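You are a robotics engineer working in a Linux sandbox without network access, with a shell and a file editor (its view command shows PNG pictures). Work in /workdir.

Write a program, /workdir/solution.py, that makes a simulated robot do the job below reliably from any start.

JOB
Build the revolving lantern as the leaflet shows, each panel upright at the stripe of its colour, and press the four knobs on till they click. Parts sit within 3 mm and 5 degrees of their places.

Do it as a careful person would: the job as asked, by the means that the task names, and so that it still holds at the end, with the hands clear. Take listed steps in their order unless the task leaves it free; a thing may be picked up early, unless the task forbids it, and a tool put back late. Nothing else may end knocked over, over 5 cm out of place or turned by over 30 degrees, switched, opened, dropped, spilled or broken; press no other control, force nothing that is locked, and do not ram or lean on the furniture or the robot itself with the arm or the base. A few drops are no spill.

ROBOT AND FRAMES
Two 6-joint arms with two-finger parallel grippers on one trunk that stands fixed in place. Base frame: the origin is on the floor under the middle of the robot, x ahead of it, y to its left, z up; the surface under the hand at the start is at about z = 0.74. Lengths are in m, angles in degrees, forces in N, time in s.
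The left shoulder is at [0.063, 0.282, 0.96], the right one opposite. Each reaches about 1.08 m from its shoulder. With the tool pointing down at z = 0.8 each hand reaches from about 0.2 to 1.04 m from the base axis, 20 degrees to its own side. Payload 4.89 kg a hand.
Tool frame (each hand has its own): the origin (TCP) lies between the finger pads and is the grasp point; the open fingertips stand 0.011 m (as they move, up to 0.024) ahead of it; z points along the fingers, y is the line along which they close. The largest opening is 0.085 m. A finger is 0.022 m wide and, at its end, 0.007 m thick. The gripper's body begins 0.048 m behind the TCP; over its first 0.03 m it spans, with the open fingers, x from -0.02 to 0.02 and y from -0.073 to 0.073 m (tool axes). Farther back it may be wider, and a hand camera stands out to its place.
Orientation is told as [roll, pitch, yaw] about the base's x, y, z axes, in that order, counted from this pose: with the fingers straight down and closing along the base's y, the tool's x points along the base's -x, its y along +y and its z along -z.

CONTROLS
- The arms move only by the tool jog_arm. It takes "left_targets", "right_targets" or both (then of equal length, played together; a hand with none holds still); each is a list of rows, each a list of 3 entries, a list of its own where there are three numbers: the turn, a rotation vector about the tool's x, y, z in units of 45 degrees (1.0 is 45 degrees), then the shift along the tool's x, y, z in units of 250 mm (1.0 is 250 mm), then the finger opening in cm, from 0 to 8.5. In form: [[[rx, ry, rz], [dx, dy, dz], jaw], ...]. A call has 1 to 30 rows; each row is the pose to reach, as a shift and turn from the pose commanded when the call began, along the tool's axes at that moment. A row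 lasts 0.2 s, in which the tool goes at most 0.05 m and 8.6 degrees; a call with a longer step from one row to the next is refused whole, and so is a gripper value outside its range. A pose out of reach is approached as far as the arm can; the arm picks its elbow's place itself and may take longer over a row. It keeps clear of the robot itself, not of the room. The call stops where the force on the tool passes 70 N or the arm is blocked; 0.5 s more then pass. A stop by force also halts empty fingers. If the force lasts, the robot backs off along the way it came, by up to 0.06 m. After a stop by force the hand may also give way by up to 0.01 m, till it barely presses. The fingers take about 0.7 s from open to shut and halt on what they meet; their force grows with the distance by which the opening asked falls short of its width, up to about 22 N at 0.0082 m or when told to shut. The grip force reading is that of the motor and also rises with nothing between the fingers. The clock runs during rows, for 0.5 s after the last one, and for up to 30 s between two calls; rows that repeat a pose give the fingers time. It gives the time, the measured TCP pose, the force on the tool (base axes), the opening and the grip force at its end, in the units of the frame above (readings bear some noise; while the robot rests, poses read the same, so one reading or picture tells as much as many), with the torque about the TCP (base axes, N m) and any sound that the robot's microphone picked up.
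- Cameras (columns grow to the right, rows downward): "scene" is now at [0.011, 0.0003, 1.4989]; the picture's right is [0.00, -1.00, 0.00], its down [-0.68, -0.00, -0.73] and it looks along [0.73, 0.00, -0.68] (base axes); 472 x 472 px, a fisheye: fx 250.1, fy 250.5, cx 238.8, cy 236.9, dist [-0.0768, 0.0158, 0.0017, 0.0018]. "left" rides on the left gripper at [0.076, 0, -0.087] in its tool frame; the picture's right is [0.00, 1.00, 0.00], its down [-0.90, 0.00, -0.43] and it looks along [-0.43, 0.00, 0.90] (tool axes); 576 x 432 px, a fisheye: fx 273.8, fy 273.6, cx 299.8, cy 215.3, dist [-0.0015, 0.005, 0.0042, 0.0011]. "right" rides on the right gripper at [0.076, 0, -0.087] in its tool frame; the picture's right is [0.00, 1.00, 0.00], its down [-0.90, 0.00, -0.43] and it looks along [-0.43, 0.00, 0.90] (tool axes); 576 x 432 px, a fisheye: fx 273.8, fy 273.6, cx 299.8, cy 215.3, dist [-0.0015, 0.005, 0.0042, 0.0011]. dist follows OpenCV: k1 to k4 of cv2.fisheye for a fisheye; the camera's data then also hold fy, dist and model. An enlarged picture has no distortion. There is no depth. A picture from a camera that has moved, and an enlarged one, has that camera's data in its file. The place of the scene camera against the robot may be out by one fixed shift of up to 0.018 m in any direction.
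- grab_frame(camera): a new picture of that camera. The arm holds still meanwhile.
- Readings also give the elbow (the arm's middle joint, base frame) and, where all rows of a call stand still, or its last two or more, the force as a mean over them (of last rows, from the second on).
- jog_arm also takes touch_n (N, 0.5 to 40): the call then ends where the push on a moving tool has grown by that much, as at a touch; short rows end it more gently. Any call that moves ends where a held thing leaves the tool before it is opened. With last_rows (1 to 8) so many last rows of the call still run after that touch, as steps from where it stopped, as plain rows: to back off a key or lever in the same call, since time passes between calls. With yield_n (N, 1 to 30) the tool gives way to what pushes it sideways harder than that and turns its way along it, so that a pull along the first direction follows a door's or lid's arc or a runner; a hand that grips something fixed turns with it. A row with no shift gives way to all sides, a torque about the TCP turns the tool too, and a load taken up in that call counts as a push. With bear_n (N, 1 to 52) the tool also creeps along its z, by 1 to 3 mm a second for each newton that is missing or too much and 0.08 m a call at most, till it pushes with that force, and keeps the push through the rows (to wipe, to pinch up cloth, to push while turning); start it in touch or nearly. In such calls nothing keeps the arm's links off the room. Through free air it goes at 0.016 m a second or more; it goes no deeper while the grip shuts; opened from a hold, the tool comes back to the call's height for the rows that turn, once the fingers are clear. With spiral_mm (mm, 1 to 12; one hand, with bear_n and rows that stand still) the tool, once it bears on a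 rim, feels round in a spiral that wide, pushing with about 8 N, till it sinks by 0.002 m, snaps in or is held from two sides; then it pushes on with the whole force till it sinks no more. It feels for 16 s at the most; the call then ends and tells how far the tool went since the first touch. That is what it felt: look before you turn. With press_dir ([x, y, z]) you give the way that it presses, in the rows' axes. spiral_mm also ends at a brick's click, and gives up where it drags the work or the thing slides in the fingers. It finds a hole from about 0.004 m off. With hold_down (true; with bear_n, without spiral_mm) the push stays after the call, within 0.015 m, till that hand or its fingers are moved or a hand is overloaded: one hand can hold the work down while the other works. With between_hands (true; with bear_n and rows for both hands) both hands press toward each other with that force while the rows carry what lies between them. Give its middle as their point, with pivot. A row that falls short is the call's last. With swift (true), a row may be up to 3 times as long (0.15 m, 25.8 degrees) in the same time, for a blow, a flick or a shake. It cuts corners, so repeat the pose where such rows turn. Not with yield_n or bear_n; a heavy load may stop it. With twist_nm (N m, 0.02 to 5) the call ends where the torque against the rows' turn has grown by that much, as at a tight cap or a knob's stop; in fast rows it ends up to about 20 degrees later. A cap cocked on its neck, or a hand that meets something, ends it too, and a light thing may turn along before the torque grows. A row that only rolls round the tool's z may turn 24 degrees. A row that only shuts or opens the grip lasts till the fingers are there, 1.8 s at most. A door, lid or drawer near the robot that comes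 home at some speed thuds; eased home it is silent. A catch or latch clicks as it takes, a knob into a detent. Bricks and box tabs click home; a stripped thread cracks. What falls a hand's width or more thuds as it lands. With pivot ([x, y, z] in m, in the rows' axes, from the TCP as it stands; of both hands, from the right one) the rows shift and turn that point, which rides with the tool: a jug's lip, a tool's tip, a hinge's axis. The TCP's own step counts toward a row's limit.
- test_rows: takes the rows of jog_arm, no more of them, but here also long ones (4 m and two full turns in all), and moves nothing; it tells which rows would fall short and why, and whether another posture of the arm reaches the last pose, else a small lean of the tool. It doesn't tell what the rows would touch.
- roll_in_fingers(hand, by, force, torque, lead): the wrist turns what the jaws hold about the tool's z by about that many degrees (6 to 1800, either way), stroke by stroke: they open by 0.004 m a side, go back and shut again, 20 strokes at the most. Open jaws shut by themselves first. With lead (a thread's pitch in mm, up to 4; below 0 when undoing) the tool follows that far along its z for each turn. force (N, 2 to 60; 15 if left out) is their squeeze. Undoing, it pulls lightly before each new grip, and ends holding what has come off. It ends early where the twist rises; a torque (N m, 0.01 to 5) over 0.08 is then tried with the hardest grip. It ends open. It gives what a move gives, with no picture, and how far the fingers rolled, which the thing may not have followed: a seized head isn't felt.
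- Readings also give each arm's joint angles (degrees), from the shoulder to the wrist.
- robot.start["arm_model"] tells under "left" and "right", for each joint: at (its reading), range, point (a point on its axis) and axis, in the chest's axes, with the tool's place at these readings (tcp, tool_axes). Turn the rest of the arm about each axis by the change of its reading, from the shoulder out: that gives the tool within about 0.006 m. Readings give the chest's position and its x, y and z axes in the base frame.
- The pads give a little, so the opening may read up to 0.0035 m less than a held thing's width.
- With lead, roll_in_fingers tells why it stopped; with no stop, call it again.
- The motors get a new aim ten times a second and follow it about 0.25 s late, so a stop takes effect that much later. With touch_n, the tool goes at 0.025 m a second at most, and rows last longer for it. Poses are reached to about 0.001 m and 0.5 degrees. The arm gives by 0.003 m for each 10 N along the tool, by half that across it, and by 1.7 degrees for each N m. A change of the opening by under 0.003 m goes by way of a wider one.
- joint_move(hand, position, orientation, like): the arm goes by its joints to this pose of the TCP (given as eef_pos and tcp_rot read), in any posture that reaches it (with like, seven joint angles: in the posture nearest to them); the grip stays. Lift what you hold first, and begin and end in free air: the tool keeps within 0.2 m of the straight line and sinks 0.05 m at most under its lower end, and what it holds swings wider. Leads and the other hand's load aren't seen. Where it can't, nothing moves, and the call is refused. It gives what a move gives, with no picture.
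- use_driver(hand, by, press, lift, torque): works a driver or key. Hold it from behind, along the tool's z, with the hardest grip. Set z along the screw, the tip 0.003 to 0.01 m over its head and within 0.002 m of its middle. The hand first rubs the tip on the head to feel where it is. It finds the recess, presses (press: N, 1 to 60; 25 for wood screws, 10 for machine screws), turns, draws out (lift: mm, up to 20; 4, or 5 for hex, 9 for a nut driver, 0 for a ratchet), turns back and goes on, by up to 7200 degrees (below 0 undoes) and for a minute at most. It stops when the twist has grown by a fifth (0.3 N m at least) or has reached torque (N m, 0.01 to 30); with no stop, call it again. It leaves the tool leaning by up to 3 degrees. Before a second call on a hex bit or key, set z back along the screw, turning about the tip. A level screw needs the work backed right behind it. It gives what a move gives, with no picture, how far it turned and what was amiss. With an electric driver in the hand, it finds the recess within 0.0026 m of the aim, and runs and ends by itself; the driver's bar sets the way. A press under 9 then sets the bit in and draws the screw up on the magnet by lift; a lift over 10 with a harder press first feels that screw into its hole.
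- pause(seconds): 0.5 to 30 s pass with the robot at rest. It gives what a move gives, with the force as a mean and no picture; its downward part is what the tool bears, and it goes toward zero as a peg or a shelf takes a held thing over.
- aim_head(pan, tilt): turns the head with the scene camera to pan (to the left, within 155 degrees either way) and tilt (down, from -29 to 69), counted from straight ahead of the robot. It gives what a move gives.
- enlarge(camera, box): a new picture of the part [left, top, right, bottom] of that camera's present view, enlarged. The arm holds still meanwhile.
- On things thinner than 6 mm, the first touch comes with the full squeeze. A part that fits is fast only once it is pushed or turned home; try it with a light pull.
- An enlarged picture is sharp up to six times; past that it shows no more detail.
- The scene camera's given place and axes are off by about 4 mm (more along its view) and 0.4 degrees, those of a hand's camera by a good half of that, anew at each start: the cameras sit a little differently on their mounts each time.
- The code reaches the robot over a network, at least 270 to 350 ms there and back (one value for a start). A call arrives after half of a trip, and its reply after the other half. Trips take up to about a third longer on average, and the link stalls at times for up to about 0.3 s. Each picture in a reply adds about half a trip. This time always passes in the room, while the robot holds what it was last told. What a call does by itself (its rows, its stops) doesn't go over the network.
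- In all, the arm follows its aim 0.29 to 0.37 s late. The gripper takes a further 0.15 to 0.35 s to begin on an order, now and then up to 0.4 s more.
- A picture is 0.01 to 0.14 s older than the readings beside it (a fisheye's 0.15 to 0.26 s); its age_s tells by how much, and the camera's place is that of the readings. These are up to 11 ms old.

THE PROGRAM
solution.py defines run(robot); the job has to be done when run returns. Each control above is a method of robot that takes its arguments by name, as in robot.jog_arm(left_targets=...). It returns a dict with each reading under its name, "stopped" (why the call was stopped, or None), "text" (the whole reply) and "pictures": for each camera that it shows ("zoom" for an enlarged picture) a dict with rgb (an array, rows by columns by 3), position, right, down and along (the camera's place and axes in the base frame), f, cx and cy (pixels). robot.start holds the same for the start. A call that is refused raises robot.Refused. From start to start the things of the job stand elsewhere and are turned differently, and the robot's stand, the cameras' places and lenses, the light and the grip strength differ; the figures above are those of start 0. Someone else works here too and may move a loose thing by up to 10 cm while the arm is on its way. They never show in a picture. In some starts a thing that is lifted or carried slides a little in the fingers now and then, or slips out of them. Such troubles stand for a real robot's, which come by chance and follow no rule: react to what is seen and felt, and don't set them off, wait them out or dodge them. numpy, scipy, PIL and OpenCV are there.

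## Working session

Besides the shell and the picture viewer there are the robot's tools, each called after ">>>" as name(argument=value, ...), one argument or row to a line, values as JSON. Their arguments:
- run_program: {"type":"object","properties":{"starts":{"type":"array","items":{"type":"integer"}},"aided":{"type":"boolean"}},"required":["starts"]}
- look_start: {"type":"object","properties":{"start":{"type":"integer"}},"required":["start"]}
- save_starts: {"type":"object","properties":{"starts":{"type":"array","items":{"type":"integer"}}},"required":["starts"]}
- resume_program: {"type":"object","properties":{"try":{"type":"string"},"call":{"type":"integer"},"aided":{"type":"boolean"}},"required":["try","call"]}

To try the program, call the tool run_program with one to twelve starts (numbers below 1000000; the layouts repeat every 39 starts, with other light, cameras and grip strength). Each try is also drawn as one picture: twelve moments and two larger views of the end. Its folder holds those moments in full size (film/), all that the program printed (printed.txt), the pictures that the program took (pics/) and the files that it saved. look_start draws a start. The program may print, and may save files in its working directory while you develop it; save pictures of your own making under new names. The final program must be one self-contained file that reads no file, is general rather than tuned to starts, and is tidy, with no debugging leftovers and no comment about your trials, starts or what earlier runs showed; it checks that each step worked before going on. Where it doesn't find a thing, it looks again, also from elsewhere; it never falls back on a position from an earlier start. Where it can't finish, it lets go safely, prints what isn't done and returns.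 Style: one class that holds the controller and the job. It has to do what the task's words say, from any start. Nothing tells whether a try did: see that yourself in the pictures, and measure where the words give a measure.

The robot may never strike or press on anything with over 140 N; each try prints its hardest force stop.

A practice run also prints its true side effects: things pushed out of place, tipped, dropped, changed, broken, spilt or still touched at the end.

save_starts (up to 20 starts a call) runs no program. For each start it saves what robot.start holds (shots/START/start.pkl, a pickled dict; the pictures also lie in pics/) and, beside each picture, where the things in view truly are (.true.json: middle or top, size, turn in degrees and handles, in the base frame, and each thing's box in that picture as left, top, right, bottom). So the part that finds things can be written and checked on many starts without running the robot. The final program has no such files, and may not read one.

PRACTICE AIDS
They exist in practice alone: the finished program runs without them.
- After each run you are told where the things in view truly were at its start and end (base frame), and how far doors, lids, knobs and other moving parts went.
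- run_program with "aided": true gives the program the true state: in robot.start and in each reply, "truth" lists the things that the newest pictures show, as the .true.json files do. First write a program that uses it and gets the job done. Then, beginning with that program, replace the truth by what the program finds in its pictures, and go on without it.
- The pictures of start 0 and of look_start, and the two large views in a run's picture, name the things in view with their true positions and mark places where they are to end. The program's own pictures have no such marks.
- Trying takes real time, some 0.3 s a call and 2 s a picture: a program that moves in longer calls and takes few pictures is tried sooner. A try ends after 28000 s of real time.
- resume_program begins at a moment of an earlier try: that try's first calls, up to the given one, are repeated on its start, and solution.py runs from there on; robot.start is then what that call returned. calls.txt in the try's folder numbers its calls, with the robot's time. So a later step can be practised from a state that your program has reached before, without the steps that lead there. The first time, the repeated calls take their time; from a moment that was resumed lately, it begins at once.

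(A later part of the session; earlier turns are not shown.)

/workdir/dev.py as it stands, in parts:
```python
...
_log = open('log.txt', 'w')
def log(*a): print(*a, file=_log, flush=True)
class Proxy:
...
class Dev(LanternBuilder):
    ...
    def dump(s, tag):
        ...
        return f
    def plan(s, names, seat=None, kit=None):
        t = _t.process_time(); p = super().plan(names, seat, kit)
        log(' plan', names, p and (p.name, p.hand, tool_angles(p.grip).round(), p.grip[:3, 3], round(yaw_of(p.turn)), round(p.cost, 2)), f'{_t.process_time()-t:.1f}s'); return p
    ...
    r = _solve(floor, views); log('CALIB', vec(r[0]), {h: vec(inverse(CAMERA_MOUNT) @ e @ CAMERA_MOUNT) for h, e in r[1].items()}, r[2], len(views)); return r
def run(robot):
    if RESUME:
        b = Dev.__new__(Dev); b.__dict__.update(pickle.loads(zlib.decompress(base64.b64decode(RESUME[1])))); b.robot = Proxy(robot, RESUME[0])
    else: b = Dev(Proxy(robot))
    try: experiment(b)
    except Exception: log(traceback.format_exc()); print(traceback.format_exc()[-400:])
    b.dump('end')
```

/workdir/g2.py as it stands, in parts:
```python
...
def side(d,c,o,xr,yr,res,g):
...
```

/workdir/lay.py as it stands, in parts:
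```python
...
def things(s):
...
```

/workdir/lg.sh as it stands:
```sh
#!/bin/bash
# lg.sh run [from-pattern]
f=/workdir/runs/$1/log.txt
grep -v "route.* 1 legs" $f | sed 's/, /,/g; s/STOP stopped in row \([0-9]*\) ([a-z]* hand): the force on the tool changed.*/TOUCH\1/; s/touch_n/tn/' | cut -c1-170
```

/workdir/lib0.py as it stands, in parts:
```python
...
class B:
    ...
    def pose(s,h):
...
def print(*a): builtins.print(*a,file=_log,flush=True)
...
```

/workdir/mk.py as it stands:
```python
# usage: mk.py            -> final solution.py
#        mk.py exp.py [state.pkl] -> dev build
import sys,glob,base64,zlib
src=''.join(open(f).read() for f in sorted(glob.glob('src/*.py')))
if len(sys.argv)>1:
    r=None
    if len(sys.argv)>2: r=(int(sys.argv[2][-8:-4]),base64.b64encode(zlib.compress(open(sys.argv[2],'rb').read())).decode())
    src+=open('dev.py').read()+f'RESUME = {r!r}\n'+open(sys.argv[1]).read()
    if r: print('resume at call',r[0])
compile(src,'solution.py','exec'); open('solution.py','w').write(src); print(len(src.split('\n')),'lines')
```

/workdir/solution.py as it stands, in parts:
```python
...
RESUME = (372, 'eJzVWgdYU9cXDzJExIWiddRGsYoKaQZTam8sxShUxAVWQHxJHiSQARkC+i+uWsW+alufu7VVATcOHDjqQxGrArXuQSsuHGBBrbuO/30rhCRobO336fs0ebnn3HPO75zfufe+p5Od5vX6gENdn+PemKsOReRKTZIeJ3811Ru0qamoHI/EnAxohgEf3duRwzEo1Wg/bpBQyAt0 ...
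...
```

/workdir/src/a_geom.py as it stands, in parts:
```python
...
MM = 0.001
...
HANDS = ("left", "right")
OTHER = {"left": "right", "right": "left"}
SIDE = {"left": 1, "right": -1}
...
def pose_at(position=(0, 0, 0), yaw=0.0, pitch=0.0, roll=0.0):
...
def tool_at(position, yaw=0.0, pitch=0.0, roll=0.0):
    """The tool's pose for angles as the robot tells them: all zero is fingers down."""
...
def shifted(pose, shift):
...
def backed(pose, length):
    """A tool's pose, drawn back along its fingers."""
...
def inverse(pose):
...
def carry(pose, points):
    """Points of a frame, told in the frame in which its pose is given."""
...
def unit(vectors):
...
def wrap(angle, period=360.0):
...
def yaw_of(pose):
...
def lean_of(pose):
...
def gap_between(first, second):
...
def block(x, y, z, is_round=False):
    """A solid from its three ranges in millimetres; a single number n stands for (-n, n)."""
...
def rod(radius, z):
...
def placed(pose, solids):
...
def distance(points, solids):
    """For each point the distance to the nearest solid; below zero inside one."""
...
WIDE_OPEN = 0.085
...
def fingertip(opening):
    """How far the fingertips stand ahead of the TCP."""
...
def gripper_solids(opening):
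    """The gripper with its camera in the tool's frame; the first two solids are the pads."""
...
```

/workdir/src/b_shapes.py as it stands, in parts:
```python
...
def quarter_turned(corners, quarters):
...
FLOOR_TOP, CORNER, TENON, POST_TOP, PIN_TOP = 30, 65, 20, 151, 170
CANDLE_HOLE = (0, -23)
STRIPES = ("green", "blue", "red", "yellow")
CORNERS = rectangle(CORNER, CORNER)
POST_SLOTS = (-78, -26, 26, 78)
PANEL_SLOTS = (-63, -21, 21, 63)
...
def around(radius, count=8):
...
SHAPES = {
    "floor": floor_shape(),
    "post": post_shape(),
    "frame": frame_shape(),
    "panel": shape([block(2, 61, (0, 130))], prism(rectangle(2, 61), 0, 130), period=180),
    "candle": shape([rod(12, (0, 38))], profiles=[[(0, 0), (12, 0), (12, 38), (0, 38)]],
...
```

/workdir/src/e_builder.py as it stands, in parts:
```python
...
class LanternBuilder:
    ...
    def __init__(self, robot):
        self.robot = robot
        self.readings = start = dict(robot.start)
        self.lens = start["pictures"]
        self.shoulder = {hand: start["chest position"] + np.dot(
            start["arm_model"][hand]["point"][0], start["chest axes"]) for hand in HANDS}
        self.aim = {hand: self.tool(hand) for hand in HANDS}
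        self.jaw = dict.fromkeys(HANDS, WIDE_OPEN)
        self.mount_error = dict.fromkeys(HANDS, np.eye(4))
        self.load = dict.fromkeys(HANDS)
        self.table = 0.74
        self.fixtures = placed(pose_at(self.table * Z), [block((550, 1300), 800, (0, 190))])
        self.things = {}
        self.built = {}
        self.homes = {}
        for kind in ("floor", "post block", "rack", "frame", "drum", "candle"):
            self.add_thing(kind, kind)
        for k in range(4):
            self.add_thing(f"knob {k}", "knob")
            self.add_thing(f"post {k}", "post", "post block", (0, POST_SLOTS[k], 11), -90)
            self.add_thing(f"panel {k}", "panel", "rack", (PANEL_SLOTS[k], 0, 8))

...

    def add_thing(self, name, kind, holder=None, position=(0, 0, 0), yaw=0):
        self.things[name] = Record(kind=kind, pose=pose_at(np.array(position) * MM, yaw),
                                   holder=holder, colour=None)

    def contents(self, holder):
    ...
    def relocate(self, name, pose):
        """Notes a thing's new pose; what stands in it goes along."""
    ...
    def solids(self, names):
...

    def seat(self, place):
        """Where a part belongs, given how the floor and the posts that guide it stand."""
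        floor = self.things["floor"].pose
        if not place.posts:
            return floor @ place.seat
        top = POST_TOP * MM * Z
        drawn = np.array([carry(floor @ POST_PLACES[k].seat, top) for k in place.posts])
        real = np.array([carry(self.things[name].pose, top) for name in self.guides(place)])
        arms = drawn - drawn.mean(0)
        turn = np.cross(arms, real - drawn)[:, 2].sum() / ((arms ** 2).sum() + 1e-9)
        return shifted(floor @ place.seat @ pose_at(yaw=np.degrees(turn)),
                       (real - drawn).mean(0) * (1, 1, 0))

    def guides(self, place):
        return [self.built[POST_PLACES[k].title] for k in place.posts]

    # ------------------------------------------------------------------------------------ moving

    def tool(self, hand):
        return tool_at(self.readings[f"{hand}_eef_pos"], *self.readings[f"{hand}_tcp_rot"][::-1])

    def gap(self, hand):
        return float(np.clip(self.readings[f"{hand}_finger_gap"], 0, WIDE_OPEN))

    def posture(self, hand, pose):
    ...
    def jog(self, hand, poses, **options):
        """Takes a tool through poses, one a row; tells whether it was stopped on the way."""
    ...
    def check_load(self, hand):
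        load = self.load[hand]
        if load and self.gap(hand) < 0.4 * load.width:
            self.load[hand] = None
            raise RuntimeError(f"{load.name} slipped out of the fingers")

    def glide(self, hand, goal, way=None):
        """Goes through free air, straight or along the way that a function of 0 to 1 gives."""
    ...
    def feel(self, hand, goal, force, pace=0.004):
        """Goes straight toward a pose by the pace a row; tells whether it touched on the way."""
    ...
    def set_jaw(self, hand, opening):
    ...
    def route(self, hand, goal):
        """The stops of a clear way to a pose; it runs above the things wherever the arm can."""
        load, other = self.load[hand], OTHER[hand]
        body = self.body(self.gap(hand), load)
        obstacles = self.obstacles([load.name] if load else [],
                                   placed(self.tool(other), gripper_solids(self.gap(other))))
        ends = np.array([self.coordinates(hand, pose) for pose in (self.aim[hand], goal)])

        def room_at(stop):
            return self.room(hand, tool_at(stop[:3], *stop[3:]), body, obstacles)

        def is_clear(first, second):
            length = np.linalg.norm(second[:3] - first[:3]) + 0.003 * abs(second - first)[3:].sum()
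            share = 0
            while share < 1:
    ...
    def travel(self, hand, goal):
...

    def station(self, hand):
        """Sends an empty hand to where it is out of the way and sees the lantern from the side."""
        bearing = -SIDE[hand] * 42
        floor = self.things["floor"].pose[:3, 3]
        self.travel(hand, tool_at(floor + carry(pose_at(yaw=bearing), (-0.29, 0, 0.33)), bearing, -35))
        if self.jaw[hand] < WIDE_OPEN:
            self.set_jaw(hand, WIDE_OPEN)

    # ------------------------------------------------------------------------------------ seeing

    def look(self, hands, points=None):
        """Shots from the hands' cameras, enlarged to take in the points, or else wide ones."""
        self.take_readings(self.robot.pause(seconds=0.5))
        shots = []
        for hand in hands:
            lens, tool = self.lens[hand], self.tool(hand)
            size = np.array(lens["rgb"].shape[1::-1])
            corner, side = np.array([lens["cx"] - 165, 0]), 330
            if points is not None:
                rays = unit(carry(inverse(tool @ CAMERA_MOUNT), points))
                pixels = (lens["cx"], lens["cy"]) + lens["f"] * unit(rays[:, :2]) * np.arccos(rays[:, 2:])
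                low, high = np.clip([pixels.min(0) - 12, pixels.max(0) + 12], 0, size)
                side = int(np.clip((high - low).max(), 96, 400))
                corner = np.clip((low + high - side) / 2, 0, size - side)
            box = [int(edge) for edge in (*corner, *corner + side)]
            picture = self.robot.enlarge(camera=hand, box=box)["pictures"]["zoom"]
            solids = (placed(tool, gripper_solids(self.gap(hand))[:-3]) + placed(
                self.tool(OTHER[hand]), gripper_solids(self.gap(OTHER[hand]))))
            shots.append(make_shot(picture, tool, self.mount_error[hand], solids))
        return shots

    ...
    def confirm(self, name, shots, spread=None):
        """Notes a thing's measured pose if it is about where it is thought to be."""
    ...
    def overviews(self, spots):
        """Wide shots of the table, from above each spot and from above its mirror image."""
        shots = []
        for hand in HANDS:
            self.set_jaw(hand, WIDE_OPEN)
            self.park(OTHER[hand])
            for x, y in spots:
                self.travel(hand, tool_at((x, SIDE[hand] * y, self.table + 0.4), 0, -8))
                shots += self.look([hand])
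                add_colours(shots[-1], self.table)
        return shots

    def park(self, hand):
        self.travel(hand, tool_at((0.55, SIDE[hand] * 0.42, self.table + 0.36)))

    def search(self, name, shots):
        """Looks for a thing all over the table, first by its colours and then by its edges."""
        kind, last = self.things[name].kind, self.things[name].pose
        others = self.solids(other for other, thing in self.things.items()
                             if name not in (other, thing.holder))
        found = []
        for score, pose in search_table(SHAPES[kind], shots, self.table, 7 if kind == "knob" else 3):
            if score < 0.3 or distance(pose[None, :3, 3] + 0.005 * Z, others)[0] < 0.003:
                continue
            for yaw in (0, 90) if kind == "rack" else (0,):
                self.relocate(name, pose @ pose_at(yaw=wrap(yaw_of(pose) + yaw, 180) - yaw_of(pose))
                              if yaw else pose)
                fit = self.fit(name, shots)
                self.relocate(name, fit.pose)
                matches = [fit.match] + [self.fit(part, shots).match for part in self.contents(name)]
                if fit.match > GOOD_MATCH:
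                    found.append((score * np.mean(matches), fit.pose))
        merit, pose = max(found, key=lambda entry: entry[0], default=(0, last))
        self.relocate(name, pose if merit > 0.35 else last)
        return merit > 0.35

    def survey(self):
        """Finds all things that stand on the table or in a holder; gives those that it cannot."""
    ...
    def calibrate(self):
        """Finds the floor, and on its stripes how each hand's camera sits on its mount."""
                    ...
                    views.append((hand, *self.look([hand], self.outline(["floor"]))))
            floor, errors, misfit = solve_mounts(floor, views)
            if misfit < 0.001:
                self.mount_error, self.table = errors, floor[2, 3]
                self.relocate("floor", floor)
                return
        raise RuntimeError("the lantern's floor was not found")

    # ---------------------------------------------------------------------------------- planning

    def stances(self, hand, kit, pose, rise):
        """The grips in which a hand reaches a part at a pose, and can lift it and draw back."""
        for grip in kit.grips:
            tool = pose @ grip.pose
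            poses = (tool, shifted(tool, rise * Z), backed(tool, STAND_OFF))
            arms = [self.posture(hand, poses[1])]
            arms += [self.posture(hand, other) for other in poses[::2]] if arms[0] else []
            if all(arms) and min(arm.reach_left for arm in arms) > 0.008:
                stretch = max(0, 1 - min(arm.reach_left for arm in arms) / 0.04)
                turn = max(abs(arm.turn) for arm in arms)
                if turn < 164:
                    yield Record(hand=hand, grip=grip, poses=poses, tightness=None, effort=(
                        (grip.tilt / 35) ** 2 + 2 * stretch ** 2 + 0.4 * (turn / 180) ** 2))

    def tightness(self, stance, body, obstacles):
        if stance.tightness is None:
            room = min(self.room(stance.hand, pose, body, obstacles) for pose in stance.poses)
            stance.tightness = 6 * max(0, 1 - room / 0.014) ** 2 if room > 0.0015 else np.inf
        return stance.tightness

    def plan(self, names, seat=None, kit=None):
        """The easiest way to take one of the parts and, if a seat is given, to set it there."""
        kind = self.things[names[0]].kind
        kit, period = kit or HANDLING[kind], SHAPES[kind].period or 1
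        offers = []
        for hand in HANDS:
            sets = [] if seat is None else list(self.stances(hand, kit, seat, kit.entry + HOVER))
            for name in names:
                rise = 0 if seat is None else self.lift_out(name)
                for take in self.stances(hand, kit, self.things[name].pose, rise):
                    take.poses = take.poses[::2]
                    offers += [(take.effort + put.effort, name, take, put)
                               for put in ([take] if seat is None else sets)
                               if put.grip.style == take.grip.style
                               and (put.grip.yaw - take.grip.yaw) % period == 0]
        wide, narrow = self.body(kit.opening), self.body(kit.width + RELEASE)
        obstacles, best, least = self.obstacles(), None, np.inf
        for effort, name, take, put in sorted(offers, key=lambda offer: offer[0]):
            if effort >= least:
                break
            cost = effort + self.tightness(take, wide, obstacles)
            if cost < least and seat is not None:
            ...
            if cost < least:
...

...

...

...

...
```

```bash
cd /workdir && cat > src/d_parts.py <<'E'


# ------------------------------------------------------------------------------------- handling

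TILTS = (0, -10, 10, -18, 18, -25, 25, -30, 30, -35, 35, -42, 42, -50, 50)
ANY_YAW, QUARTERS = range(0, 360, 15), range(0, 360, 90)
STAND_OFF, HOVER, RELEASE = 0.075, 0.022, 0.008
LINK_RADIUS, TALLEST = 0.055, 0.197
ATTEMPTS = 5

# Where the tool stands (x, y) for wide shots of the table, in a first round and in later ones.
OVERVIEW_SPOTS = (((0.76, 0.46), (0.74, 0.12)), ((0.7, 0.6), (0.8, 0.28), (0.64, 0.06)),
                  ((0.84, 0.5), (0.62, 0.32), (0.78, 0.04)))
# The tool's bearing, lean and spin, how far right and down the floor is in the picture, the range.
CALIBRATION_VIEWS = ((16, 35, 0, 0, 8, 0.44), (0, 12, 0, 0, -18, 0.26), (0, 20, 50, -20, 0, 0.26),
                     (0, 25, 115, 0, 12, 0.26), (0, 20, -50, 20, 5, 0.26),
                     (0, 25, -115, 0, -12, 0.26), (-25, 25, 0, 0, 5, 0.42))


def handling(width, low, depth, yaws, spots=((0, 0),), margin=10, push=4, tilts=TILTS):
    """How a thing is held; lengths in millimetres.

    The fingers reach down to the height low, and the spot lies the depth behind their tips. They
    come with the margin to either side, and put the thing in with the push at most.
    """
    grips = []
    for yaw, tilt, (along, across) in product(yaws, tilts, spots):
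        sine = np.sin(np.radians(tilt))
        tips = tool_at(np.array([along - depth * sine, across, low + 11 * abs(sine)]) * MM, 0, tilt)
        grips.append(Record(pose=pose_at(yaw=yaw) @ backed(tips, fingertip(width * MM)),
                            yaw=yaw, tilt=tilt, style=(tilt, along, across)))
    return Record(grips=grips, width=width * MM, opening=(width + 2 * margin) * MM, push=push)


HANDLING = {
    "candle": handling(24, 22, 8, ANY_YAW, push=6),
    "drum": handling(14, 73, 8, ANY_YAW),
    "post": handling(18, 116, 17, QUARTERS, margin=7, push=10),
    "panel": handling(4, 100, 15, (90, 270), ((0, 0), (-15, 0), (15, 0)), margin=7, push=6),
    "frame": handling(28, 2, 0, QUARTERS, ((0, -CORNER), (0, CORNER))),
    "knob": handling(19, 3, 8, ANY_YAW),
}
# The floor is drawn by its spindle and the rack by a panel; open fingers shove them back.
DRAWING = {"floor": handling(3.2, FLOOR_TOP + 4, 10, ANY_YAW),
           "rack": handling(4, 88, 20, (90, 270), margin=7)}
SHOVE_GAP = 12
SHOVING = {name: handling(60, 8, 0, (0,), ((-half - 11 - SHOVE_GAP, 0),), 0, tilts=(-18, -25, -35))
           for name, half in (("floor", 90), ("rack", 85))}


def place_in(holder, seat, entry=0.0, **details):
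    """A seat in a holder's frame, or on the table; a part meets it at the entry above the seat."""
    return Record(holder=holder, seat=seat, entry=entry, **details)


def lantern_place(title, kind, spot, height, entry, yaw=0, colour=None):
    return place_in("floor", pose_at(np.array([*spot, height]) * MM, yaw), entry * MM,
                    title=title, kind=kind, colour=colour)


CORNER_NAMES = ("red-yellow", "yellow-green", "green-blue", "blue-red")
FRAME_SEAT = FLOOR_TOP - TENON + POST_TOP
POST_PLACES = [lantern_place(f"{name} post", "post", CORNERS[k], FLOOR_TOP - TENON, TENON, 90 * k)
               for k, name in enumerate(CORNER_NAMES)]
PANEL_PLACES = [lantern_place(f"{colour} panel", "panel", quarter_turned([(CORNER, 0)], k)[0],
                              FLOOR_TOP, POST_TOP - TENON, 90 * k, colour)
                for k, colour in enumerate(STRIPES)]
KNOB_PLACES = [lantern_place(f"{name} knob", "knob", CORNERS[k], FRAME_SEAT + 9, 11)
               for k, name in enumerate(CORNER_NAMES)]
LEAFLET_STEPS = [lantern_place("candle", "candle", CANDLE_HOLE, FLOOR_TOP - 20, 20),
                 lantern_place("drum", "drum", (0, 0), 61, 77),
                 *[POST_PLACES[k] for k in (2, 1, 3, 0)],
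                 *[PANEL_PLACES[k] for k in (1, 0, 3, 2)],
                 lantern_place("frame", "frame", (0, 0), FRAME_SEAT, 20),
                 *[KNOB_PLACES[k] for k in (1, 2, 0, 3)]]
FARTHEST_PLACES = (PANEL_PLACES[0], POST_PLACES[2], PANEL_PLACES[3])

# How far a thing's pose is in doubt (mm along and degrees about its axes) where it stands, when
# it is looked at again, and in the hand (the tool's axes).
STANDING = {"post": (2, 2, 0, 0.5, 0.5, 3), "panel": (1, 2, 0, 0, 2, 1),
            "candle": (4, 4, 0, 0, 0, 0), "drum": (4, 4, 0, 0, 0, 0), "knob": (4, 4, 0, 0, 0, 0),
            "floor": (3, 3, 0, 0, 0, 1.5), "frame": (4, 4, 0, 0, 0, 2),
            "rack": (4, 4, 0, 0, 0, 2), "post block": (4, 4, 0, 0, 0, 2)}
SEATED = (1, 1, 2, 1.5, 1.5, 2)
DRAGGED = (5, 5, 0, 0, 0, 5)
IN_HAND = (4, 0.4, 4, 0.5, 4, 0.5)
GOOD_MATCH = 0.5

# Sideways tries, in millimetres, for a part that lands on the rim of its place.
PECKS = [(0, 0)] * 3 + around(0.7, 4) + around(1.4, 7)
E
python - <<'E'
p='src/e_builder.py'; s=open(p).read()
def rep(a,b):
    global s
    assert s.count(a)==1,(a,s.count(a)); s=s.replace(a,b)
def cut(a,b,new):
    global s
    s=s[:s.index(a)]+new+(s[s.index(b):] if b else '')
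rep("self.homes = {}","self.drawn = {}")
rep('''"post block", (0, POST_SLOTS[k], 11), -90)''','''"post block", (0, POST_SLOTS[k], 11), -90, 19)''')
rep('''"rack", (PANEL_SLOTS[k], 0, 8))''','''"rack", (PANEL_SLOTS[k], 0, 8), 0, 18)''')
rep("position=(0, 0, 0), yaw=0):","position=(0, 0, 0), yaw=0, sunk=0):")
rep("holder=holder, colour=None)","holder=holder, sunk=sunk * MM, colour=None)")
cut("    def seat(self","    # ------------------------------------------------------------------------------------ moving",'''    def seat(self, place):
        return self.things[place.holder].pose @ place.seat if place.holder else place.seat

    def height(self, name, place):
        """How far a part is above its seat."""
        return self.things[name].pose[2, 3] - self.seat(place)[2, 3]

    def parts_for(self, place):
        """The parts that fit a place of the lantern and are not yet built in."""
        return [name for name, thing in self.things.items() if name not in self.built.values()
                and (thing.kind, thing.colour) == (place.kind, place.colour)]

    def held(self, hand):
        return [self.load[hand].name] if self.load[hand] else []

    def arm_solids(self, hand):
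        """An arm from its elbow on, with what it holds."""
        tool, arm = self.tool(hand), self.posture(hand, self.tool(hand))
        links = [solid for point in (arm.links[14::3] if arm else ())
                 for solid in placed(pose_at(point), [rod(60, 60)])]
        return placed(tool, gripper_solids(self.gap(hand))) + links

''')
rep('''        load, other = self.load[hand], OTHER[hand]
        body = self.body(self.gap(hand), load)
        obstacles = self.obstacles([load.name] if load else [],
                                   placed(self.tool(other), gripper_solids(self.gap(other))))
''','''        body = self.body(self.gap(hand), self.load[hand])
        obstacles = self.obstacles(self.held(hand), self.arm_solids(OTHER[hand]))
''')
rep('"""An arm from its elbow on, with what it holds."""','"""An arm from its elbow on."""')
rep('''            self.load[hand] = None
            raise RuntimeError(f"{load.name} slipped''','''            self.load[hand] = self.things[load.name].holder = None
            raise RuntimeError(f"{load.name} slipped''')
cut("    def station(self","    # ------------------------------------------------------------------------------------ seeing",'''    def park(self, hand):
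        self.travel(hand, tool_at((0.5, SIDE[hand] * 0.5, self.table + 0.38)))

    def station(self, hand):
        """Sends a hand to where it sees the lantern from the side."""
        bearing = -SIDE[hand] * 42
        floor = self.things["floor"].pose[:3, 3]
        self.travel(hand, tool_at(floor + carry(pose_at(yaw=bearing), (-0.29, 0, 0.33)), bearing, -35))
        self.open_wide(hand)

    def open_wide(self, hand):
        if self.jaw[hand] < WIDE_OPEN and not self.load[hand]:
            self.set_jaw(hand, WIDE_OPEN)

    def move_in(self, hand, goal):
        """Travels to a pose, after the other arm has made room for it."""
        other = OTHER[hand]
        arm = Record(solids=self.arm_solids(other), points=self.tool(other)[None, :3, 3])
        beyond = SIDE[other] * (goal[1, 3] - self.things["floor"].pose[1, 3])
        if beyond > 0.13 or self.room(hand, goal, self.body(WIDE_OPEN), arm) < 0.05:
            self.park(other)
        self.travel(hand, goal)

''')
rep('''    def park(self, hand):
        self.travel(hand, tool_at((0.55, SIDE[hand] * 0.42, self.table + 0.36)))

''','')
rep('''            solids = (placed(tool, gripper_solids(self.gap(hand))[:-3]) + placed(
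                self.tool(OTHER[hand]), gripper_solids(self.gap(OTHER[hand]))))
''','''            solids = placed(tool, gripper_solids(self.gap(hand))[:-3]) + self.arm_solids(OTHER[hand])
''')
rep('''            self.set_jaw(hand, WIDE_OPEN)
            self.park(OTHER[hand])
            for x, y in spots:
                self.travel(hand, tool_at((x, SIDE[hand] * y, self.table + 0.4), 0, -8))
                shots += self.look([hand])
''','''            self.park(OTHER[hand])
            for x, y in spots:
                self.travel(hand, tool_at((x, SIDE[hand] * y, self.table + 0.4), 0, -8))
                self.open_wide(hand)
                shots += self.look([hand])
                shots[-1].hands += self.solids(self.held(hand) + self.held(OTHER[hand]))
''')
rep('''                shots[-1].hands += self.solids(self.held(hand) + self.held(OTHER[hand]))
''','''                shots[-1].hands += self.solids(self.contents("hand"))
''')
cut("    # ---------------------------------------------------------------------------------- planning",None,'''    # ---------------------------------------------------------------------------------- planning

    def stances(self, hand, kit, pose, rise):
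        """The grips in which a hand reaches a thing at a pose, and can lift it and draw back."""
        crossing = max(0, -SIDE[hand] * pose[1, 3] - 0.05) / 0.15
        for grip in kit.grips:
            tool = pose @ grip.pose
            poses = (tool, shifted(tool, rise * Z), backed(tool, STAND_OFF))
            arms = [self.posture(hand, poses[1])]
            arms += [self.posture(hand, other) for other in poses[::2]] if arms[0] else []
            if all(arms) and min(arm.reach_left for arm in arms) > 0.008:
                stretch = max(0, 1 - min(arm.reach_left for arm in arms) / 0.04)
                turn = max(abs(arm.turn) for arm in arms)
                if turn < 164:
                    yield Record(hand=hand, grip=grip, poses=poses, tightness=None,
                                 effort=(grip.tilt / 35) ** 2 + 2 * stretch ** 2
                                 + 0.4 * (turn / 180) ** 2 + 0.5 * crossing ** 2)

    def offers(self, names, place, kit=None):
        """The ways within reach to bring one of the parts to a place, the easiest first.

        With a kit of its own, the thing is slid along the table instead of being carried.
        """
        kind, slid = self.things[names[0]].kind, kit is not None
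        kit, period = (kit, 360) if slid else (HANDLING[kind], SHAPES[kind].period or 1)
        offers = []
        for hand in HANDS:
            puts = {}
            for put in self.stances(hand, kit, self.seat(place), 0 if slid else place.entry + HOVER):
                puts.setdefault((put.grip.style, put.grip.yaw % period), []).append(put)
            for name in names if puts else ():
                thing = self.things[name]
                for take in self.stances(hand, kit, thing.pose, 0 if slid else thing.sunk + 0.012):
                    take.poses = take.poses[::2]
                    offers += [Record(effort=take.effort + put.effort, name=name, take=take, put=put)
                               for put in puts.get((take.grip.style, take.grip.yaw % period), ())]
        return sorted(offers, key=lambda offer: offer.effort)

    def tightness(self, stance, body, left_out):
        if stance.tightness is None:
            obstacles = self.obstacles(left_out)
            room = min(self.room(stance.hand, pose, body, obstacles) for pose in stance.poses)
            stance.tightness = 6 * max(0, 1 - room / 0.014) ** 2 if room > 0.0015 else np.inf
        return stance.tightness

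    def plan(self, names, place, kit=None):
        """The offer that is easiest, counting how close it comes to things."""
        offers = self.offers(names, place, kit)
        along = [other for other in self.things if kit and self.base(other) == self.base(names[0])]
        kit = kit or HANDLING[self.things[names[0]].kind]
        wide, narrow = self.body(kit.opening), self.body(kit.width + RELEASE)
        best, least = None, np.inf
        for offer in offers:
            if offer.effort >= least:
                break
            cost = offer.effort + self.tightness(offer.take, wide, [])
            if cost < least:
                cost += self.tightness(offer.put, narrow, [offer.name, *along])
            if cost < least:
                best, least = offer, cost
        if best is None:
            raise RuntimeError(f"no hand can bring {names[0]} to where it belongs")
        return Record(name=best.name, hand=best.take.hand, kit=kit, grip=best.take.grip.pose,
                      turn=pose_at(yaw=best.put.grip.yaw - best.take.grip.yaw), cost=least)

    def base(self, name):
        """The thing on the table in which a thing stands, or else the thing itself."""
        return self.things[name].holder or name

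    # ---------------------------------------------------------------------------------- handling

    def approach(self, plan):
        """Brings the open fingers to a thing, after a last look at it and its holder."""
        hand, thing = plan.hand, self.things[plan.name]
        self.station(OTHER[hand])
        self.move_in(hand, backed(thing.pose @ plan.grip, STAND_OFF))
        self.open_wide(hand)
        names = [name for name in (thing.holder, plan.name) if name]
        shots = self.look([hand], self.outline(names))
        if not all(self.confirm(name, shots) for name in names):
            raise RuntimeError(f"{plan.name} is not where it was")
        self.set_jaw(hand, plan.kit.opening)
        goal = thing.pose @ plan.grip
        self.glide(hand, backed(goal, STAND_OFF - 0.015))
        if self.feel(hand, backed(goal, 0.003), 5):
            self.glide(hand, backed(self.aim[hand], STAND_OFF))
            raise RuntimeError(f"something is in the way of {plan.name}")
        if self.feel(hand, goal, 3, 0.001):
            self.glide(hand, shifted(self.aim[hand], 0.0015 * Z))

    def grasp(self, plan):
        self.approach(plan)
        self.set_jaw(plan.hand, 0)
        if not 0.4 * plan.kit.width < self.gap(plan.hand) < plan.kit.width + 0.004:
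            self.let_go(plan.hand, plan.kit.opening)
            raise RuntimeError(f"the fingers missed {plan.name}")

    def let_go(self, hand, opening):
        self.load[hand] = None
        self.set_jaw(hand, opening)
        self.feel(hand, backed(self.aim[hand], 0.035), 8)
        self.glide(hand, backed(self.aim[hand], STAND_OFF - 0.035))

    def pick_up(self, plan):
        """Lifts a part clear of what it stands in; the plan becomes the hand's load."""
        self.grasp(plan)
        thing = self.things[plan.name]
        frame = self.things[thing.holder].pose if thing.holder else np.eye(4)
        plan.origin = place_in(thing.holder, inverse(frame) @ thing.pose, thing.sunk)
        plan.in_hand, thing.holder = inverse(plan.grip), "hand"
        self.load[plan.hand] = plan
        self.feel(plan.hand, shifted(self.aim[plan.hand], (thing.sunk + 0.012) * thing.pose[:3, 2]), 15)

    def look_at(self, holder, name):
        """Shots of a part and its holder from both hands, made to agree on the holder."""
        shots = self.look(HANDS, self.outline([holder or name, name]))
        if holder and not self.confirm(holder, shots):
            raise RuntimeError(f"the {holder} is not where it was")
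        for shot in shots if holder else ():
            fit = self.fit(holder, [shot], (0.5, 0.5, 0, 0, 0, 0))
            if fit.match > GOOD_MATCH:
                shot.pose = self.things[holder].pose @ inverse(fit.pose) @ shot.pose
        return shots

    def measure(self, load, place):
        """Measures a place and the part in the hand; gives the tool's pose for its seat."""
        shots = self.look_at(place.holder, load.name)
        self.check_load(load.hand)
        fit = self.fit(load.name, shots, IN_HAND, self.tool(load.hand))
        if fit.match > GOOD_MATCH:
            load.in_hand = inverse(self.tool(load.hand)) @ fit.pose
        return self.seat(place) @ load.turn @ inverse(load.in_hand)

    def insert(self, load, place):
        """Lines the held part up over a place and feels it in; tells whether it reached its seat."""
        hand, entry = load.hand, place.entry
        self.move_in(hand, shifted(self.seat(place) @ load.turn @ load.grip, (entry + HOVER) * Z))
        if place.holder == "floor":
            self.station(OTHER[hand])
        self.glide(hand, shifted(self.measure(load, place), (entry + 0.007) * Z))
        for peck in PECKS:
            seated = shifted(self.measure(load, place), np.array([*peck, 0]) * MM)
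            self.glide(hand, shifted(seated, (entry + 0.003) * Z))
            self.feel(hand, shifted(seated, (entry - 0.005) * Z), 2.5, 0.001)
            if self.height(load.name, place) < max(entry - 0.0015, 0.003) and self.lower(load, place):
                return True
            rise = entry + 0.007 - self.height(load.name, place)
            self.feel(hand, shifted(self.aim[hand], rise * Z), 15)
        return False

    def lower(self, load, place):
        """Slides a part that has entered its place down to its seat; tells whether it got there."""
        hand, force = load.hand, 3
        while force <= load.kit.push:
            height = self.height(load.name, place)
            drop, pace = (min(height - 0.003, 0.04), 0.003) if height > 0.006 else (height + 0.005, 0.001)
            touched = self.feel(hand, shifted(self.aim[hand], -drop * Z), force, pace)
            if self.height(load.name, place) < 0.002:
                return True
            force += 1.5 * touched
            sideways = np.array(self.readings[f"{hand}_ft_force"]) * (1, 1, 0)
            if np.linalg.norm(sideways) > 2:
                self.glide(hand, shifted(self.aim[hand], 0.0003 * sideways))
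        return False

    def leave(self, load, place):
        """Lets go of a part that stands in a place."""
        self.things[load.name].holder, self.things[load.name].sunk = place.holder, place.entry
        self.let_go(load.hand, load.kit.width + RELEASE)
        self.open_wide(load.hand)

    def put_back(self, load):
        load.turn = np.eye(4)
        if not self.insert(load, load.origin):
            raise RuntimeError(f"{load.name} does not go back to where it was")
        self.leave(load, load.origin)

    def verify(self, name, place):
        """Whether a part sits in its place."""
        thing = self.things[name]
        if not self.confirm(name, self.look_at("floor", name), SEATED):
            return False
        seat = self.seat(place)
        period = SHAPES[thing.kind].period
        twist = wrap(yaw_of(thing.pose) - yaw_of(seat), period) if period else 0
        return gap_between(thing.pose, seat) < 0.0025 and max(lean_of(thing.pose), abs(twist)) < 4

    # ------------------------------------------------------------------- bringing things in reach

    def in_the_way(self, name, shift):
        """The things that something would run into if it were slid by a shift."""
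        outline = self.outline([name, *self.contents(name)])
        outline = outline[outline[:, 2] < self.table + 0.04]
        steps = np.linspace(0, 1, int(np.linalg.norm(shift) / 0.01) + 2)
        swept = np.concatenate([outline + share * shift for share in steps])
        return [other for other, thing in self.things.items() if other != name and not thing.holder
                and distance(swept, self.solids([other])).min()
                < min(0.006, distance(outline, self.solids([other])).min() - 0.001)]

    def best_shift(self, name, effort):
        """The shift toward the robot that best trades its length against the effort after it."""
        start = self.things[name].pose
        best, least = np.zeros(3), min(effort(), 20)
        for length, bearing in product(np.arange(0.01, 0.16, 0.01), (0, 8, -8, 15, -15)):
            shift = -length * (start @ pose_at(yaw=bearing))[:3, 0]
            cost = 0.3 + length / 0.05 + abs(bearing) / 30
            if cost < least:
                cost += sum(0.7 if self.things[other].kind in ("knob", "candle") else np.inf
                            for other in self.in_the_way(name, shift))
            if cost < least:
                self.relocate(name, shifted(start, shift))
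                least, best = min((least, best), (cost + effort(), shift), key=lambda pair: pair[0])
                self.relocate(name, start)
        return best

    def set_aside(self, name, slider, shift):
        """Moves a small part to the nearest free spot out of the way of a thing that will slide."""
        start = self.things[name].pose
        taken = self.solids(other for other in self.things if other != name)
        taken += placed(pose_at(shift), self.solids([slider]))
        spots = start[:3, 3] + np.array([(x, y, 0) for radius in np.arange(0.04, 0.3, 0.02)
                                         for x, y in around(radius, 24)])
        spots = spots[(distance(spots, taken) > 0.055) & (abs(spots[:, 0] - 0.8) < 0.15)]
        if not len(spots):
            raise RuntimeError(f"there is no free spot for {name}")
        place = place_in(None, pose_at(spots[0]))
        load = self.plan([name], place)
        self.pick_up(load)
        load.origin = place_in(None, place.seat @ load.turn)
        self.put_back(load)

    def slide(self, name, plan, shift, slack=0.0):
        """Slides the floor or the rack along the table, and notes how far it went."""
        hand, start = plan.hand, self.things[name].pose
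        begin = self.tool(hand)
        self.feel(hand, shifted(self.aim[hand], shift + slack * unit(shift)), 14, 0.003)
        went = (self.tool(hand) - begin)[:3, 3] * (1, 1, 0)
        self.relocate(name, shifted(start, went - slack * unit(shift)))
        if slack:
            self.glide(hand, shifted(self.aim[hand], -slack * unit(shift)))
        self.let_go(hand, plan.kit.opening)
        self.open_wide(hand)
        found = self.confirm(name, self.look([hand], self.outline([name])), DRAGGED)
        self.drawn[name] = self.drawn.get(name, 0) + (self.things[name].pose - start)[:3, 3]
        if not found or gap_between(self.things[name].pose, shifted(start, shift)) > 0.012:
            raise RuntimeError(f"the {name} did not slide as far as it should")

    def draw_nearer(self, name, handles, effort):
        """Draws the floor or the rack toward the robot by one of the handles, if that is of use."""
        shift = self.best_shift(name, effort)
        if not shift.any():
            return
        for other in self.in_the_way(name, shift):
            self.set_aside(other, name, shift)
        goal = place_in(None, shifted(self.things[handles[0]].pose, shift))
        plan = self.plan(handles[:1], goal, DRAWING[name])
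        self.grasp(plan)
        self.slide(name, plan, shift)

    def bring_rack_in_reach(self):
        panels = sorted(self.contents("rack"), key=lambda name: self.things[name].pose[0, 3])
        farthest = self.things[panels[-1]]
        self.draw_nearer("rack", panels, lambda: 2 * min(
            (stance.effort for stance in self.stances("left", HANDLING["panel"], farthest.pose, 0.05)),
            default=np.inf))

    def bring_floor_in_reach(self):
        self.draw_nearer("floor", ["floor"], lambda: max(
            min((offer.effort for offer in self.offers(self.parts_for(place)[-1:], place)),
                default=np.inf) for place in FARTHEST_PLACES))

    def shove_back(self, name):
        """Returns the floor or the rack to where it stood before it was drawn nearer."""
        if np.linalg.norm(self.drawn[name]) > 0.025:
            goal = place_in(None, shifted(self.things[name].pose, -self.drawn[name]))
            plan = self.plan([name], goal, SHOVING[name])
            self.approach(plan)
            self.slide(name, plan, -self.drawn[name], SHOVE_GAP * MM)

    # ----------------------------------------------------------------------------------- the job

    def prepare(self):
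        self.calibrate()
        self.survey()
        self.fixtures = placed(self.things["floor"].pose, [block((240, 400), 280, (0, 340))])

    def mount(self, place):
        """Brings a part to its place in the lantern and makes sure that it sits there."""
        names = self.parts_for(place)
        names = [name for name in names if self.things[name].holder == "floor"] or names
        load = self.load["left"] or self.load["right"]
        if not load:
            load = self.plan(names, place)
            self.pick_up(load)
        if not self.insert(load, place):
            self.put_back(load)
            raise RuntimeError(f"{load.name} does not go into its place")
        self.leave(load, place)
        if not self.verify(load.name, place):
            raise RuntimeError(f"{load.name} does not sit in its place")
        self.built[place.title] = load.name

    def attempt(self, step, *arguments):
        """Tries a step a few times, and looks over the whole table after each setback."""
        for count in range(ATTEMPTS):
            try:
                if count:
                    self.survey()
                return step(*arguments)
            except (RuntimeError, self.robot.Refused) as setback:
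                print(f"Setback: {setback}.")
        raise RuntimeError("a step failed again and again")

    def build(self):
        self.prepare()
        self.attempt(self.bring_rack_in_reach)
        self.attempt(self.bring_floor_in_reach)
        for place in LEAFLET_STEPS:
            self.attempt(self.mount, place)
        for name in list(self.drawn)[::-1]:
            self.attempt(self.shove_back, name)
''')
rep("self.gap(hand) < 0.4 * load.width","self.gap(hand) < 0.4 * load.kit.width")
open(p,'w').write(s)
p='dev.py'; s=open(p).read()
rep("def plan(s, names, seat=None, kit=None):\n        t = _t.process_time(); p = super().plan(names, seat, kit)","def best_shift(s, name, effort):\n        t = _t.process_time(); r = super().best_shift(name, effort); log(' SHIFT', name, r, f'{_t.process_time()-t:.1f}s'); return r\n    def survey(s):\n        r = super().survey(); log(' SURVEY missing', r); return r\n    def plan(s, names, seat=None, kit=None):\n        t = _t.process_time(); p = super().plan(names, seat, kit)")
rep("def log(*a): print(*a, file=_log, flush=True)","_print = print\ndef log(*a): _print(*a, file=_log, flush=True)\ndef print(*a): _print(*a); log('PRINT', *a)")
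rep("zlib.decompress(base64.b64decode(RESUME[1])))); b.robot","zlib.decompress(base64.b64decode(RESUME[1])))); upgrade(b); b.robot")
rep("def run(robot):","def upgrade(b):\n    if not hasattr(b, 'drawn'):\n        b.drawn = {}\n        for t in b.things.values(): t.sunk = {'rack': .018, 'post block': .019}.get(t.holder, 0)\ndef run(robot):")
open(p,'w').write(s)
E
cat > x1.py <<'E'
def experiment(b):
    place=LEAFLET_STEPS[13]; b.dump('state')
    plan=b.plan([f'knob {k}' for k in range(4)],place); b.pick_up(plan); hand=plan.hand
    b.travel(hand, shifted(b.seat(place) @ plan.turn @ plan.grip, (.01 + HOVER) * Z))
    b.glide(hand, shifted(b.measure(plan, place), .017 * Z))
    seated=b.measure(plan,place); b.glide(hand,shifted(seated,.013*Z)); b.dump('state')
    for k in range(22):
        b.jog(hand,[shifted(b.aim[hand],-.00105*Z)]*3); log('H',round(b.height(plan.name,place)*1e3,1))
        if b.readings[hand+'_ft_force'][2]>30: break
    b.leave(plan,place); b.verify(plan.name,place)
E
python mk.py x1.py runs/019_start0/state_0478.pkl; tail -2 runs/019_start0/calls.txt
```

```text
resume at call 478
1550 lines
477 1070.4 s enlarge
478 1071.0 s enlarge
```

>>> resume_program(
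  try="019_start0",
  call=478,
)

```text
start 0: the program ran to its end; ended at 1194 s after 51 calls; force stops 0; side effects: none; picture: runs/020_start0/film.png
truly, at the start (base frame, m): stub candle middle [0.705, -0.151, 0.759], turned 117.0 degrees; picture drum middle [1.027, 0.469, 0.784], turned 104.0 degrees; grooved post middle [0.799, -0.258, 0.836], turned -105.0 degrees; grooved post middle [0.785, -0.308, 0.836], turned -105.0 degrees; grooved post middle [0.771, -0.358, 0.836], turned -105.0 degrees; grooved post middle [0.757, -0.408, 0.836], turned -105.0 degrees; red blossom panel middle [0.808, 0.167, 0.813], turned -90.0 degrees; yellow butterfly panel middle [0.724, 0.166, 0.813], turned -90.0 degrees; green lotus panel middle [0.85, 0.167, 0.813], turned -90.0 degrees; blue moon panel middle [0.766, 0.167, 0.813], turned -90.0 degrees; top frame middle [0.969, -0.231, 0.744], turned -84.0 degrees; corner knob middle [0.632, 0.235, 0.752], turned 111.0 degrees; corner knob middle [0.683, 0.429, 0.752], turned -81.0 degrees; corner knob middle [0.914, 0.31, 0.752], turned 56.0 degrees; corner knob middle [0.712, 0.293, 0.752], turned 76.0 degrees; post block middle [0.778, -0.333, 0.755], turned -105.0 degrees
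truly, at the end (base frame, m): picture drum middle [0.825, -0.02, 0.846], turned 75.0 degrees; grooved post middle [0.89, 0.045, 0.835], turned -180.0 degrees; grooved post middle [0.89, -0.085, 0.835], turned 90.0 degrees; grooved post middle [0.76, 0.045, 0.835], turned -90.0 degrees; grooved post middle [0.76, -0.085, 0.835], turned -3.0 degrees; red blossom panel middle [0.759, -0.02, 0.835], turned -90.0 degrees; yellow butterfly panel middle [0.825, -0.084, 0.835], turned -180.0 degrees; green lotus panel middle [0.85, 0.167, 0.813], turned -90.0 degrees; blue moon panel middle [0.825, 0.045, 0.835], turned 0.0 degrees; top frame middle [0.825, -0.02, 0.906], turned 0.0 degrees; corner knob middle [0.632, 0.235, 0.752], turned 111.0 degrees; corner knob middle [0.683, 0.429, 0.752], turned -81.0 degrees; corner knob middle [0.914, 0.31, 0.752], turned 56.0 degrees; corner knob middle [0.76, -0.085, 0.923], turned 98.0 degrees; lantern floor middle [0.825, -0.02, 0.808], turned -90.0 degrees; post block middle [0.778, -0.333, 0.755], turned -106.0 degrees
```

```bash
cd /workdir && ./lg.sh 020_start0 | grep -v "fit floor\|route" | cut -c1-150 | sed 's/ r\[[^]]*\]//' | head -90
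```

```text
 plan ['knob 0','knob 1','knob 2','knob 3'] ('knob 2','left',array([  0.,-10.,  0.]),array([-0.0028, 0.    , 0.0287]),30,np.float64(2.55)) 43.9s
   j479 t1102.9 r n15  p[0.6097,-0.2146,1.0686] F[-0.1,0.0,-1.4] T[-0.02,-0.01,0.01] g0.0852  
   j480 t1106.9 l n13  p[0.6954,0.2933,0.9708] F[-0.1,0.0,0.3] T[-0.03,0.01,0.01] g0.0854  
   j481 t1109.5 l n8  p[0.6955,0.2937,0.8428] F[0.7,-0.3,0.6] T[0.02,-0.01,-0.03] g0.0854  
  fit knob 2 @483 m1.00 d[1.1,0.54,0.0,0.0,0.0,0.0] at[0.7132 0.2935 0.7389] 0.3s
   j484 t1113.8 l n1  p[0.6956,0.2937,0.843] F[0.0,0.0,-0.4] T[0.01,0.03,0.0] g0.0387  
   j485 t1115.4 l n3  p[0.6986,0.2939,0.8288] F[0.5,-0.4,0.1] T[0.03,-0.04,0.0] g0.0387  
   j486 t1119.3 l n15 {'tn': 5} p[0.7086,0.2938,0.7729] F[-0.3,0.4,-0.4] T[-0.01,-0.02,0.01] g0.0387  
   j487 t1121.1 l n4 {'tn': 3} p[0.7089,0.2941,0.7691] F[-0.1,0.6,1.0] T[0.02,-0.01,-0.04] g0.0387  
   j488 t1122.7 l n1  p[0.7089,0.294,0.7691] F[0.3,-0.4,0.1] T[-0.01,-0.02,0.02] g0.0184  
   j489 t1124.5 l n4 {'tn': 15} p[0.708,0.2939,0.7807] F[0.0,-1.0,-0.9] T[-0.04,0.0,-0.01] g0.0184  
   j490 t1128.3 l n11  p[0.7094,0.2939,0.992] F[-0.4,-0.2,-0.1] T[0.02,-0.02,0.0] g0.0184  
   j491 t1132.9 l n18  p[0.7579,-0.0867,0.9901] F[0.7,0.5,0.3] T[0.01,0.01,-0.02] g0.0184  
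   j492 t1134.5 l n3  p[0.7577,-0.0867,0.971] F[-0.4,0.1,-0.1] T[0.0,0.01,-0.05] g0.0184  
  fit knob 2 @494 m0.78 d[-0.17,-0.28,1.12,0.18,-1.43,-0.0] at[ 0.7611 -0.0851  0.9414] 0.7s
   j496 t1141.2 l n3  p[0.7573,-0.0859,0.9566] F[0.2,0.7,0.4] T[-0.02,-0.01,0.0] g0.0184  
  fit knob 2 @498 m0.85 d[0.11,0.02,-0.16,-0.01,-0.38,-0.0] at[ 0.7602 -0.0845  0.927 ] 0.7s
   j500 t1148.0 l n3  p[0.7576,-0.086,0.9525] F[-0.4,0.9,0.2] T[0.0,-0.03,-0.01] g0.0184  
   j501 t1149.5 l n3  p[0.7577,-0.086,0.9516] F[0.4,0.2,-0.2] T[0.03,-0.01,-0.02] g0.0184  
H 13.1
   j502 t1151.2 l n3  p[0.7576,-0.0859,0.9508] F[0.6,0.7,0.3] T[0.03,0.01,-0.02] g0.0184  
H 12.3
   j503 t1152.8 l n3  p[0.7574,-0.086,0.9497] F[-0.6,0.3,1.0] T[0.0,0.0,-0.04] g0.0184  
H 11.2
   j504 t1154.4 l n3  p[0.7578,-0.0862,0.9476] F[0.2,0.1,0.1] T[0.0,0.01,0.0] g0.0184  
H 9.1
   j505 t1156.0 l n3  p[0.7574,-0.0862,0.9467] F[0.1,0.2,-0.4] T[0.0,0.03,-0.02] g0.0184  
H 8.2
   j506 t1157.6 l n3  p[0.7576,-0.086,0.9457] F[-0.1,0.2,1.0] T[0.0,0.02,-0.02] g0.0184  
H 7.2
   j507 t1159.2 l n3  p[0.7576,-0.086,0.9458] F[-0.2,0.2,-0.8] T[-0.01,0.0,0.01] g0.0184  
H 7.3
   j508 t1160.8 l n3  p[0.7575,-0.0861,0.9439] F[0.7,0.5,-0.4] T[0.01,-0.01,0.02] g0.0184  
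H 5.4
   j509 t1162.4 l n3  p[0.7575,-0.0851,0.9431] F[-0.2,-0.3,-0.7] T[0.03,-0.03,0.01] g0.0184  
H 4.6
   j510 t1164.0 l n3  p[0.7575,-0.0851,0.9431] F[-0.1,-0.6,-0.2] T[0.0,0.01,-0.01] g0.0184  
H 4.6
   j511 t1165.5 l n3  p[0.7585,-0.0851,0.942] F[-0.1,-0.3,0.0] T[0.04,-0.02,-0.03] g0.0184  
H 3.5
   j512 t1167.2 l n3  p[0.7585,-0.0851,0.9413] F[-0.2,-0.1,2.7] T[-0.01,-0.01,0.02] g0.0184  
H 2.8
   j513 t1168.7 l n3  p[0.7585,-0.0853,0.9405] F[-0.3,-0.3,-0.7] T[-0.03,0.02,-0.03] g0.0184 {'heard': 'snap'} 
   NOTE ['heard: snap']
H 2.0
   j514 t1170.3 l n3  p[0.7585,-0.0854,0.9404] F[0.1,-0.4,2.6] T[-0.02,0.01,0.02] g0.0184  
H 1.9
   j515 t1171.9 l n3  p[0.7585,-0.0856,0.9403] F[0.4,0.1,6.6] T[0.0,-0.04,0.01] g0.0184  
H 1.8
   j516 t1173.5 l n3  p[0.7585,-0.0856,0.9403] F[0.1,-0.8,5.0] T[-0.01,0.01,0.01] g0.0184  
H 1.8
   j517 t1175.1 l n3  p[0.7585,-0.0858,0.94] F[0.1,-0.3,7.9] T[-0.04,-0.03,0.05] g0.0184  
H 1.5
   j518 t1176.6 l n3  p[0.7588,-0.0862,0.9393] F[-0.1,-0.9,7.7] T[0.04,-0.01,0.02] g0.0184  
H 0.8
   j519 t1178.2 l n3  p[0.7577,-0.0859,0.9383] F[-0.1,0.1,8.9] T[-0.03,-0.01,0.04] g0.0184  
H -0.2
   j520 t1179.8 l n3  p[0.758,-0.0857,0.938] F[1.2,-0.6,10.4] T[0.01,-0.01,0.02] g0.0184  
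H -0.5
   j521 t1181.4 l n3  p[0.7582,-0.086,0.9379] F[-0.3,-0.3,10.7] T[-0.01,0.0,0.01] g0.0184  
H -0.6
   j522 t1183.0 l n3  p[0.7585,-0.0862,0.9364] F[0.0,0.0,12.0] T[0.03,0.01,0.03] g0.0184  
H -2.1
   j523 t1185.0 l n1  p[0.7584,-0.0862,0.9365] F[-0.3,0.3,0.3] T[0.0,0.0,0.01] g0.027  
   j524 t1187.8 l n9 {'tn': 8} p[0.7535,-0.0879,0.965] F[0.3,-0.4,0.3] T[-0.03,0.0,-0.01] g0.027  
   j525 t1189.5 l n4  p[0.7485,-0.0898,1.0048] F[-0.7,0.1,0.1] T[-0.01,0.0,0.01] g0.027  
   j526 t1191.8 l n1  p[0.7485,-0.0898,1.0047] F[-0.3,-0.6,0.5] T[-0.01,0.0,0.03] g0.0851  
  fit knob 2 @528 m0.92 d[-0.07,0.33,4.13,-0.18,-0.54,-0.0] at[ 0.761  -0.0846  0.9109] 0.5s
 VERIFY knob 2 True [0.42,0.22,2.04,0.06,-0.78,29.88]
```

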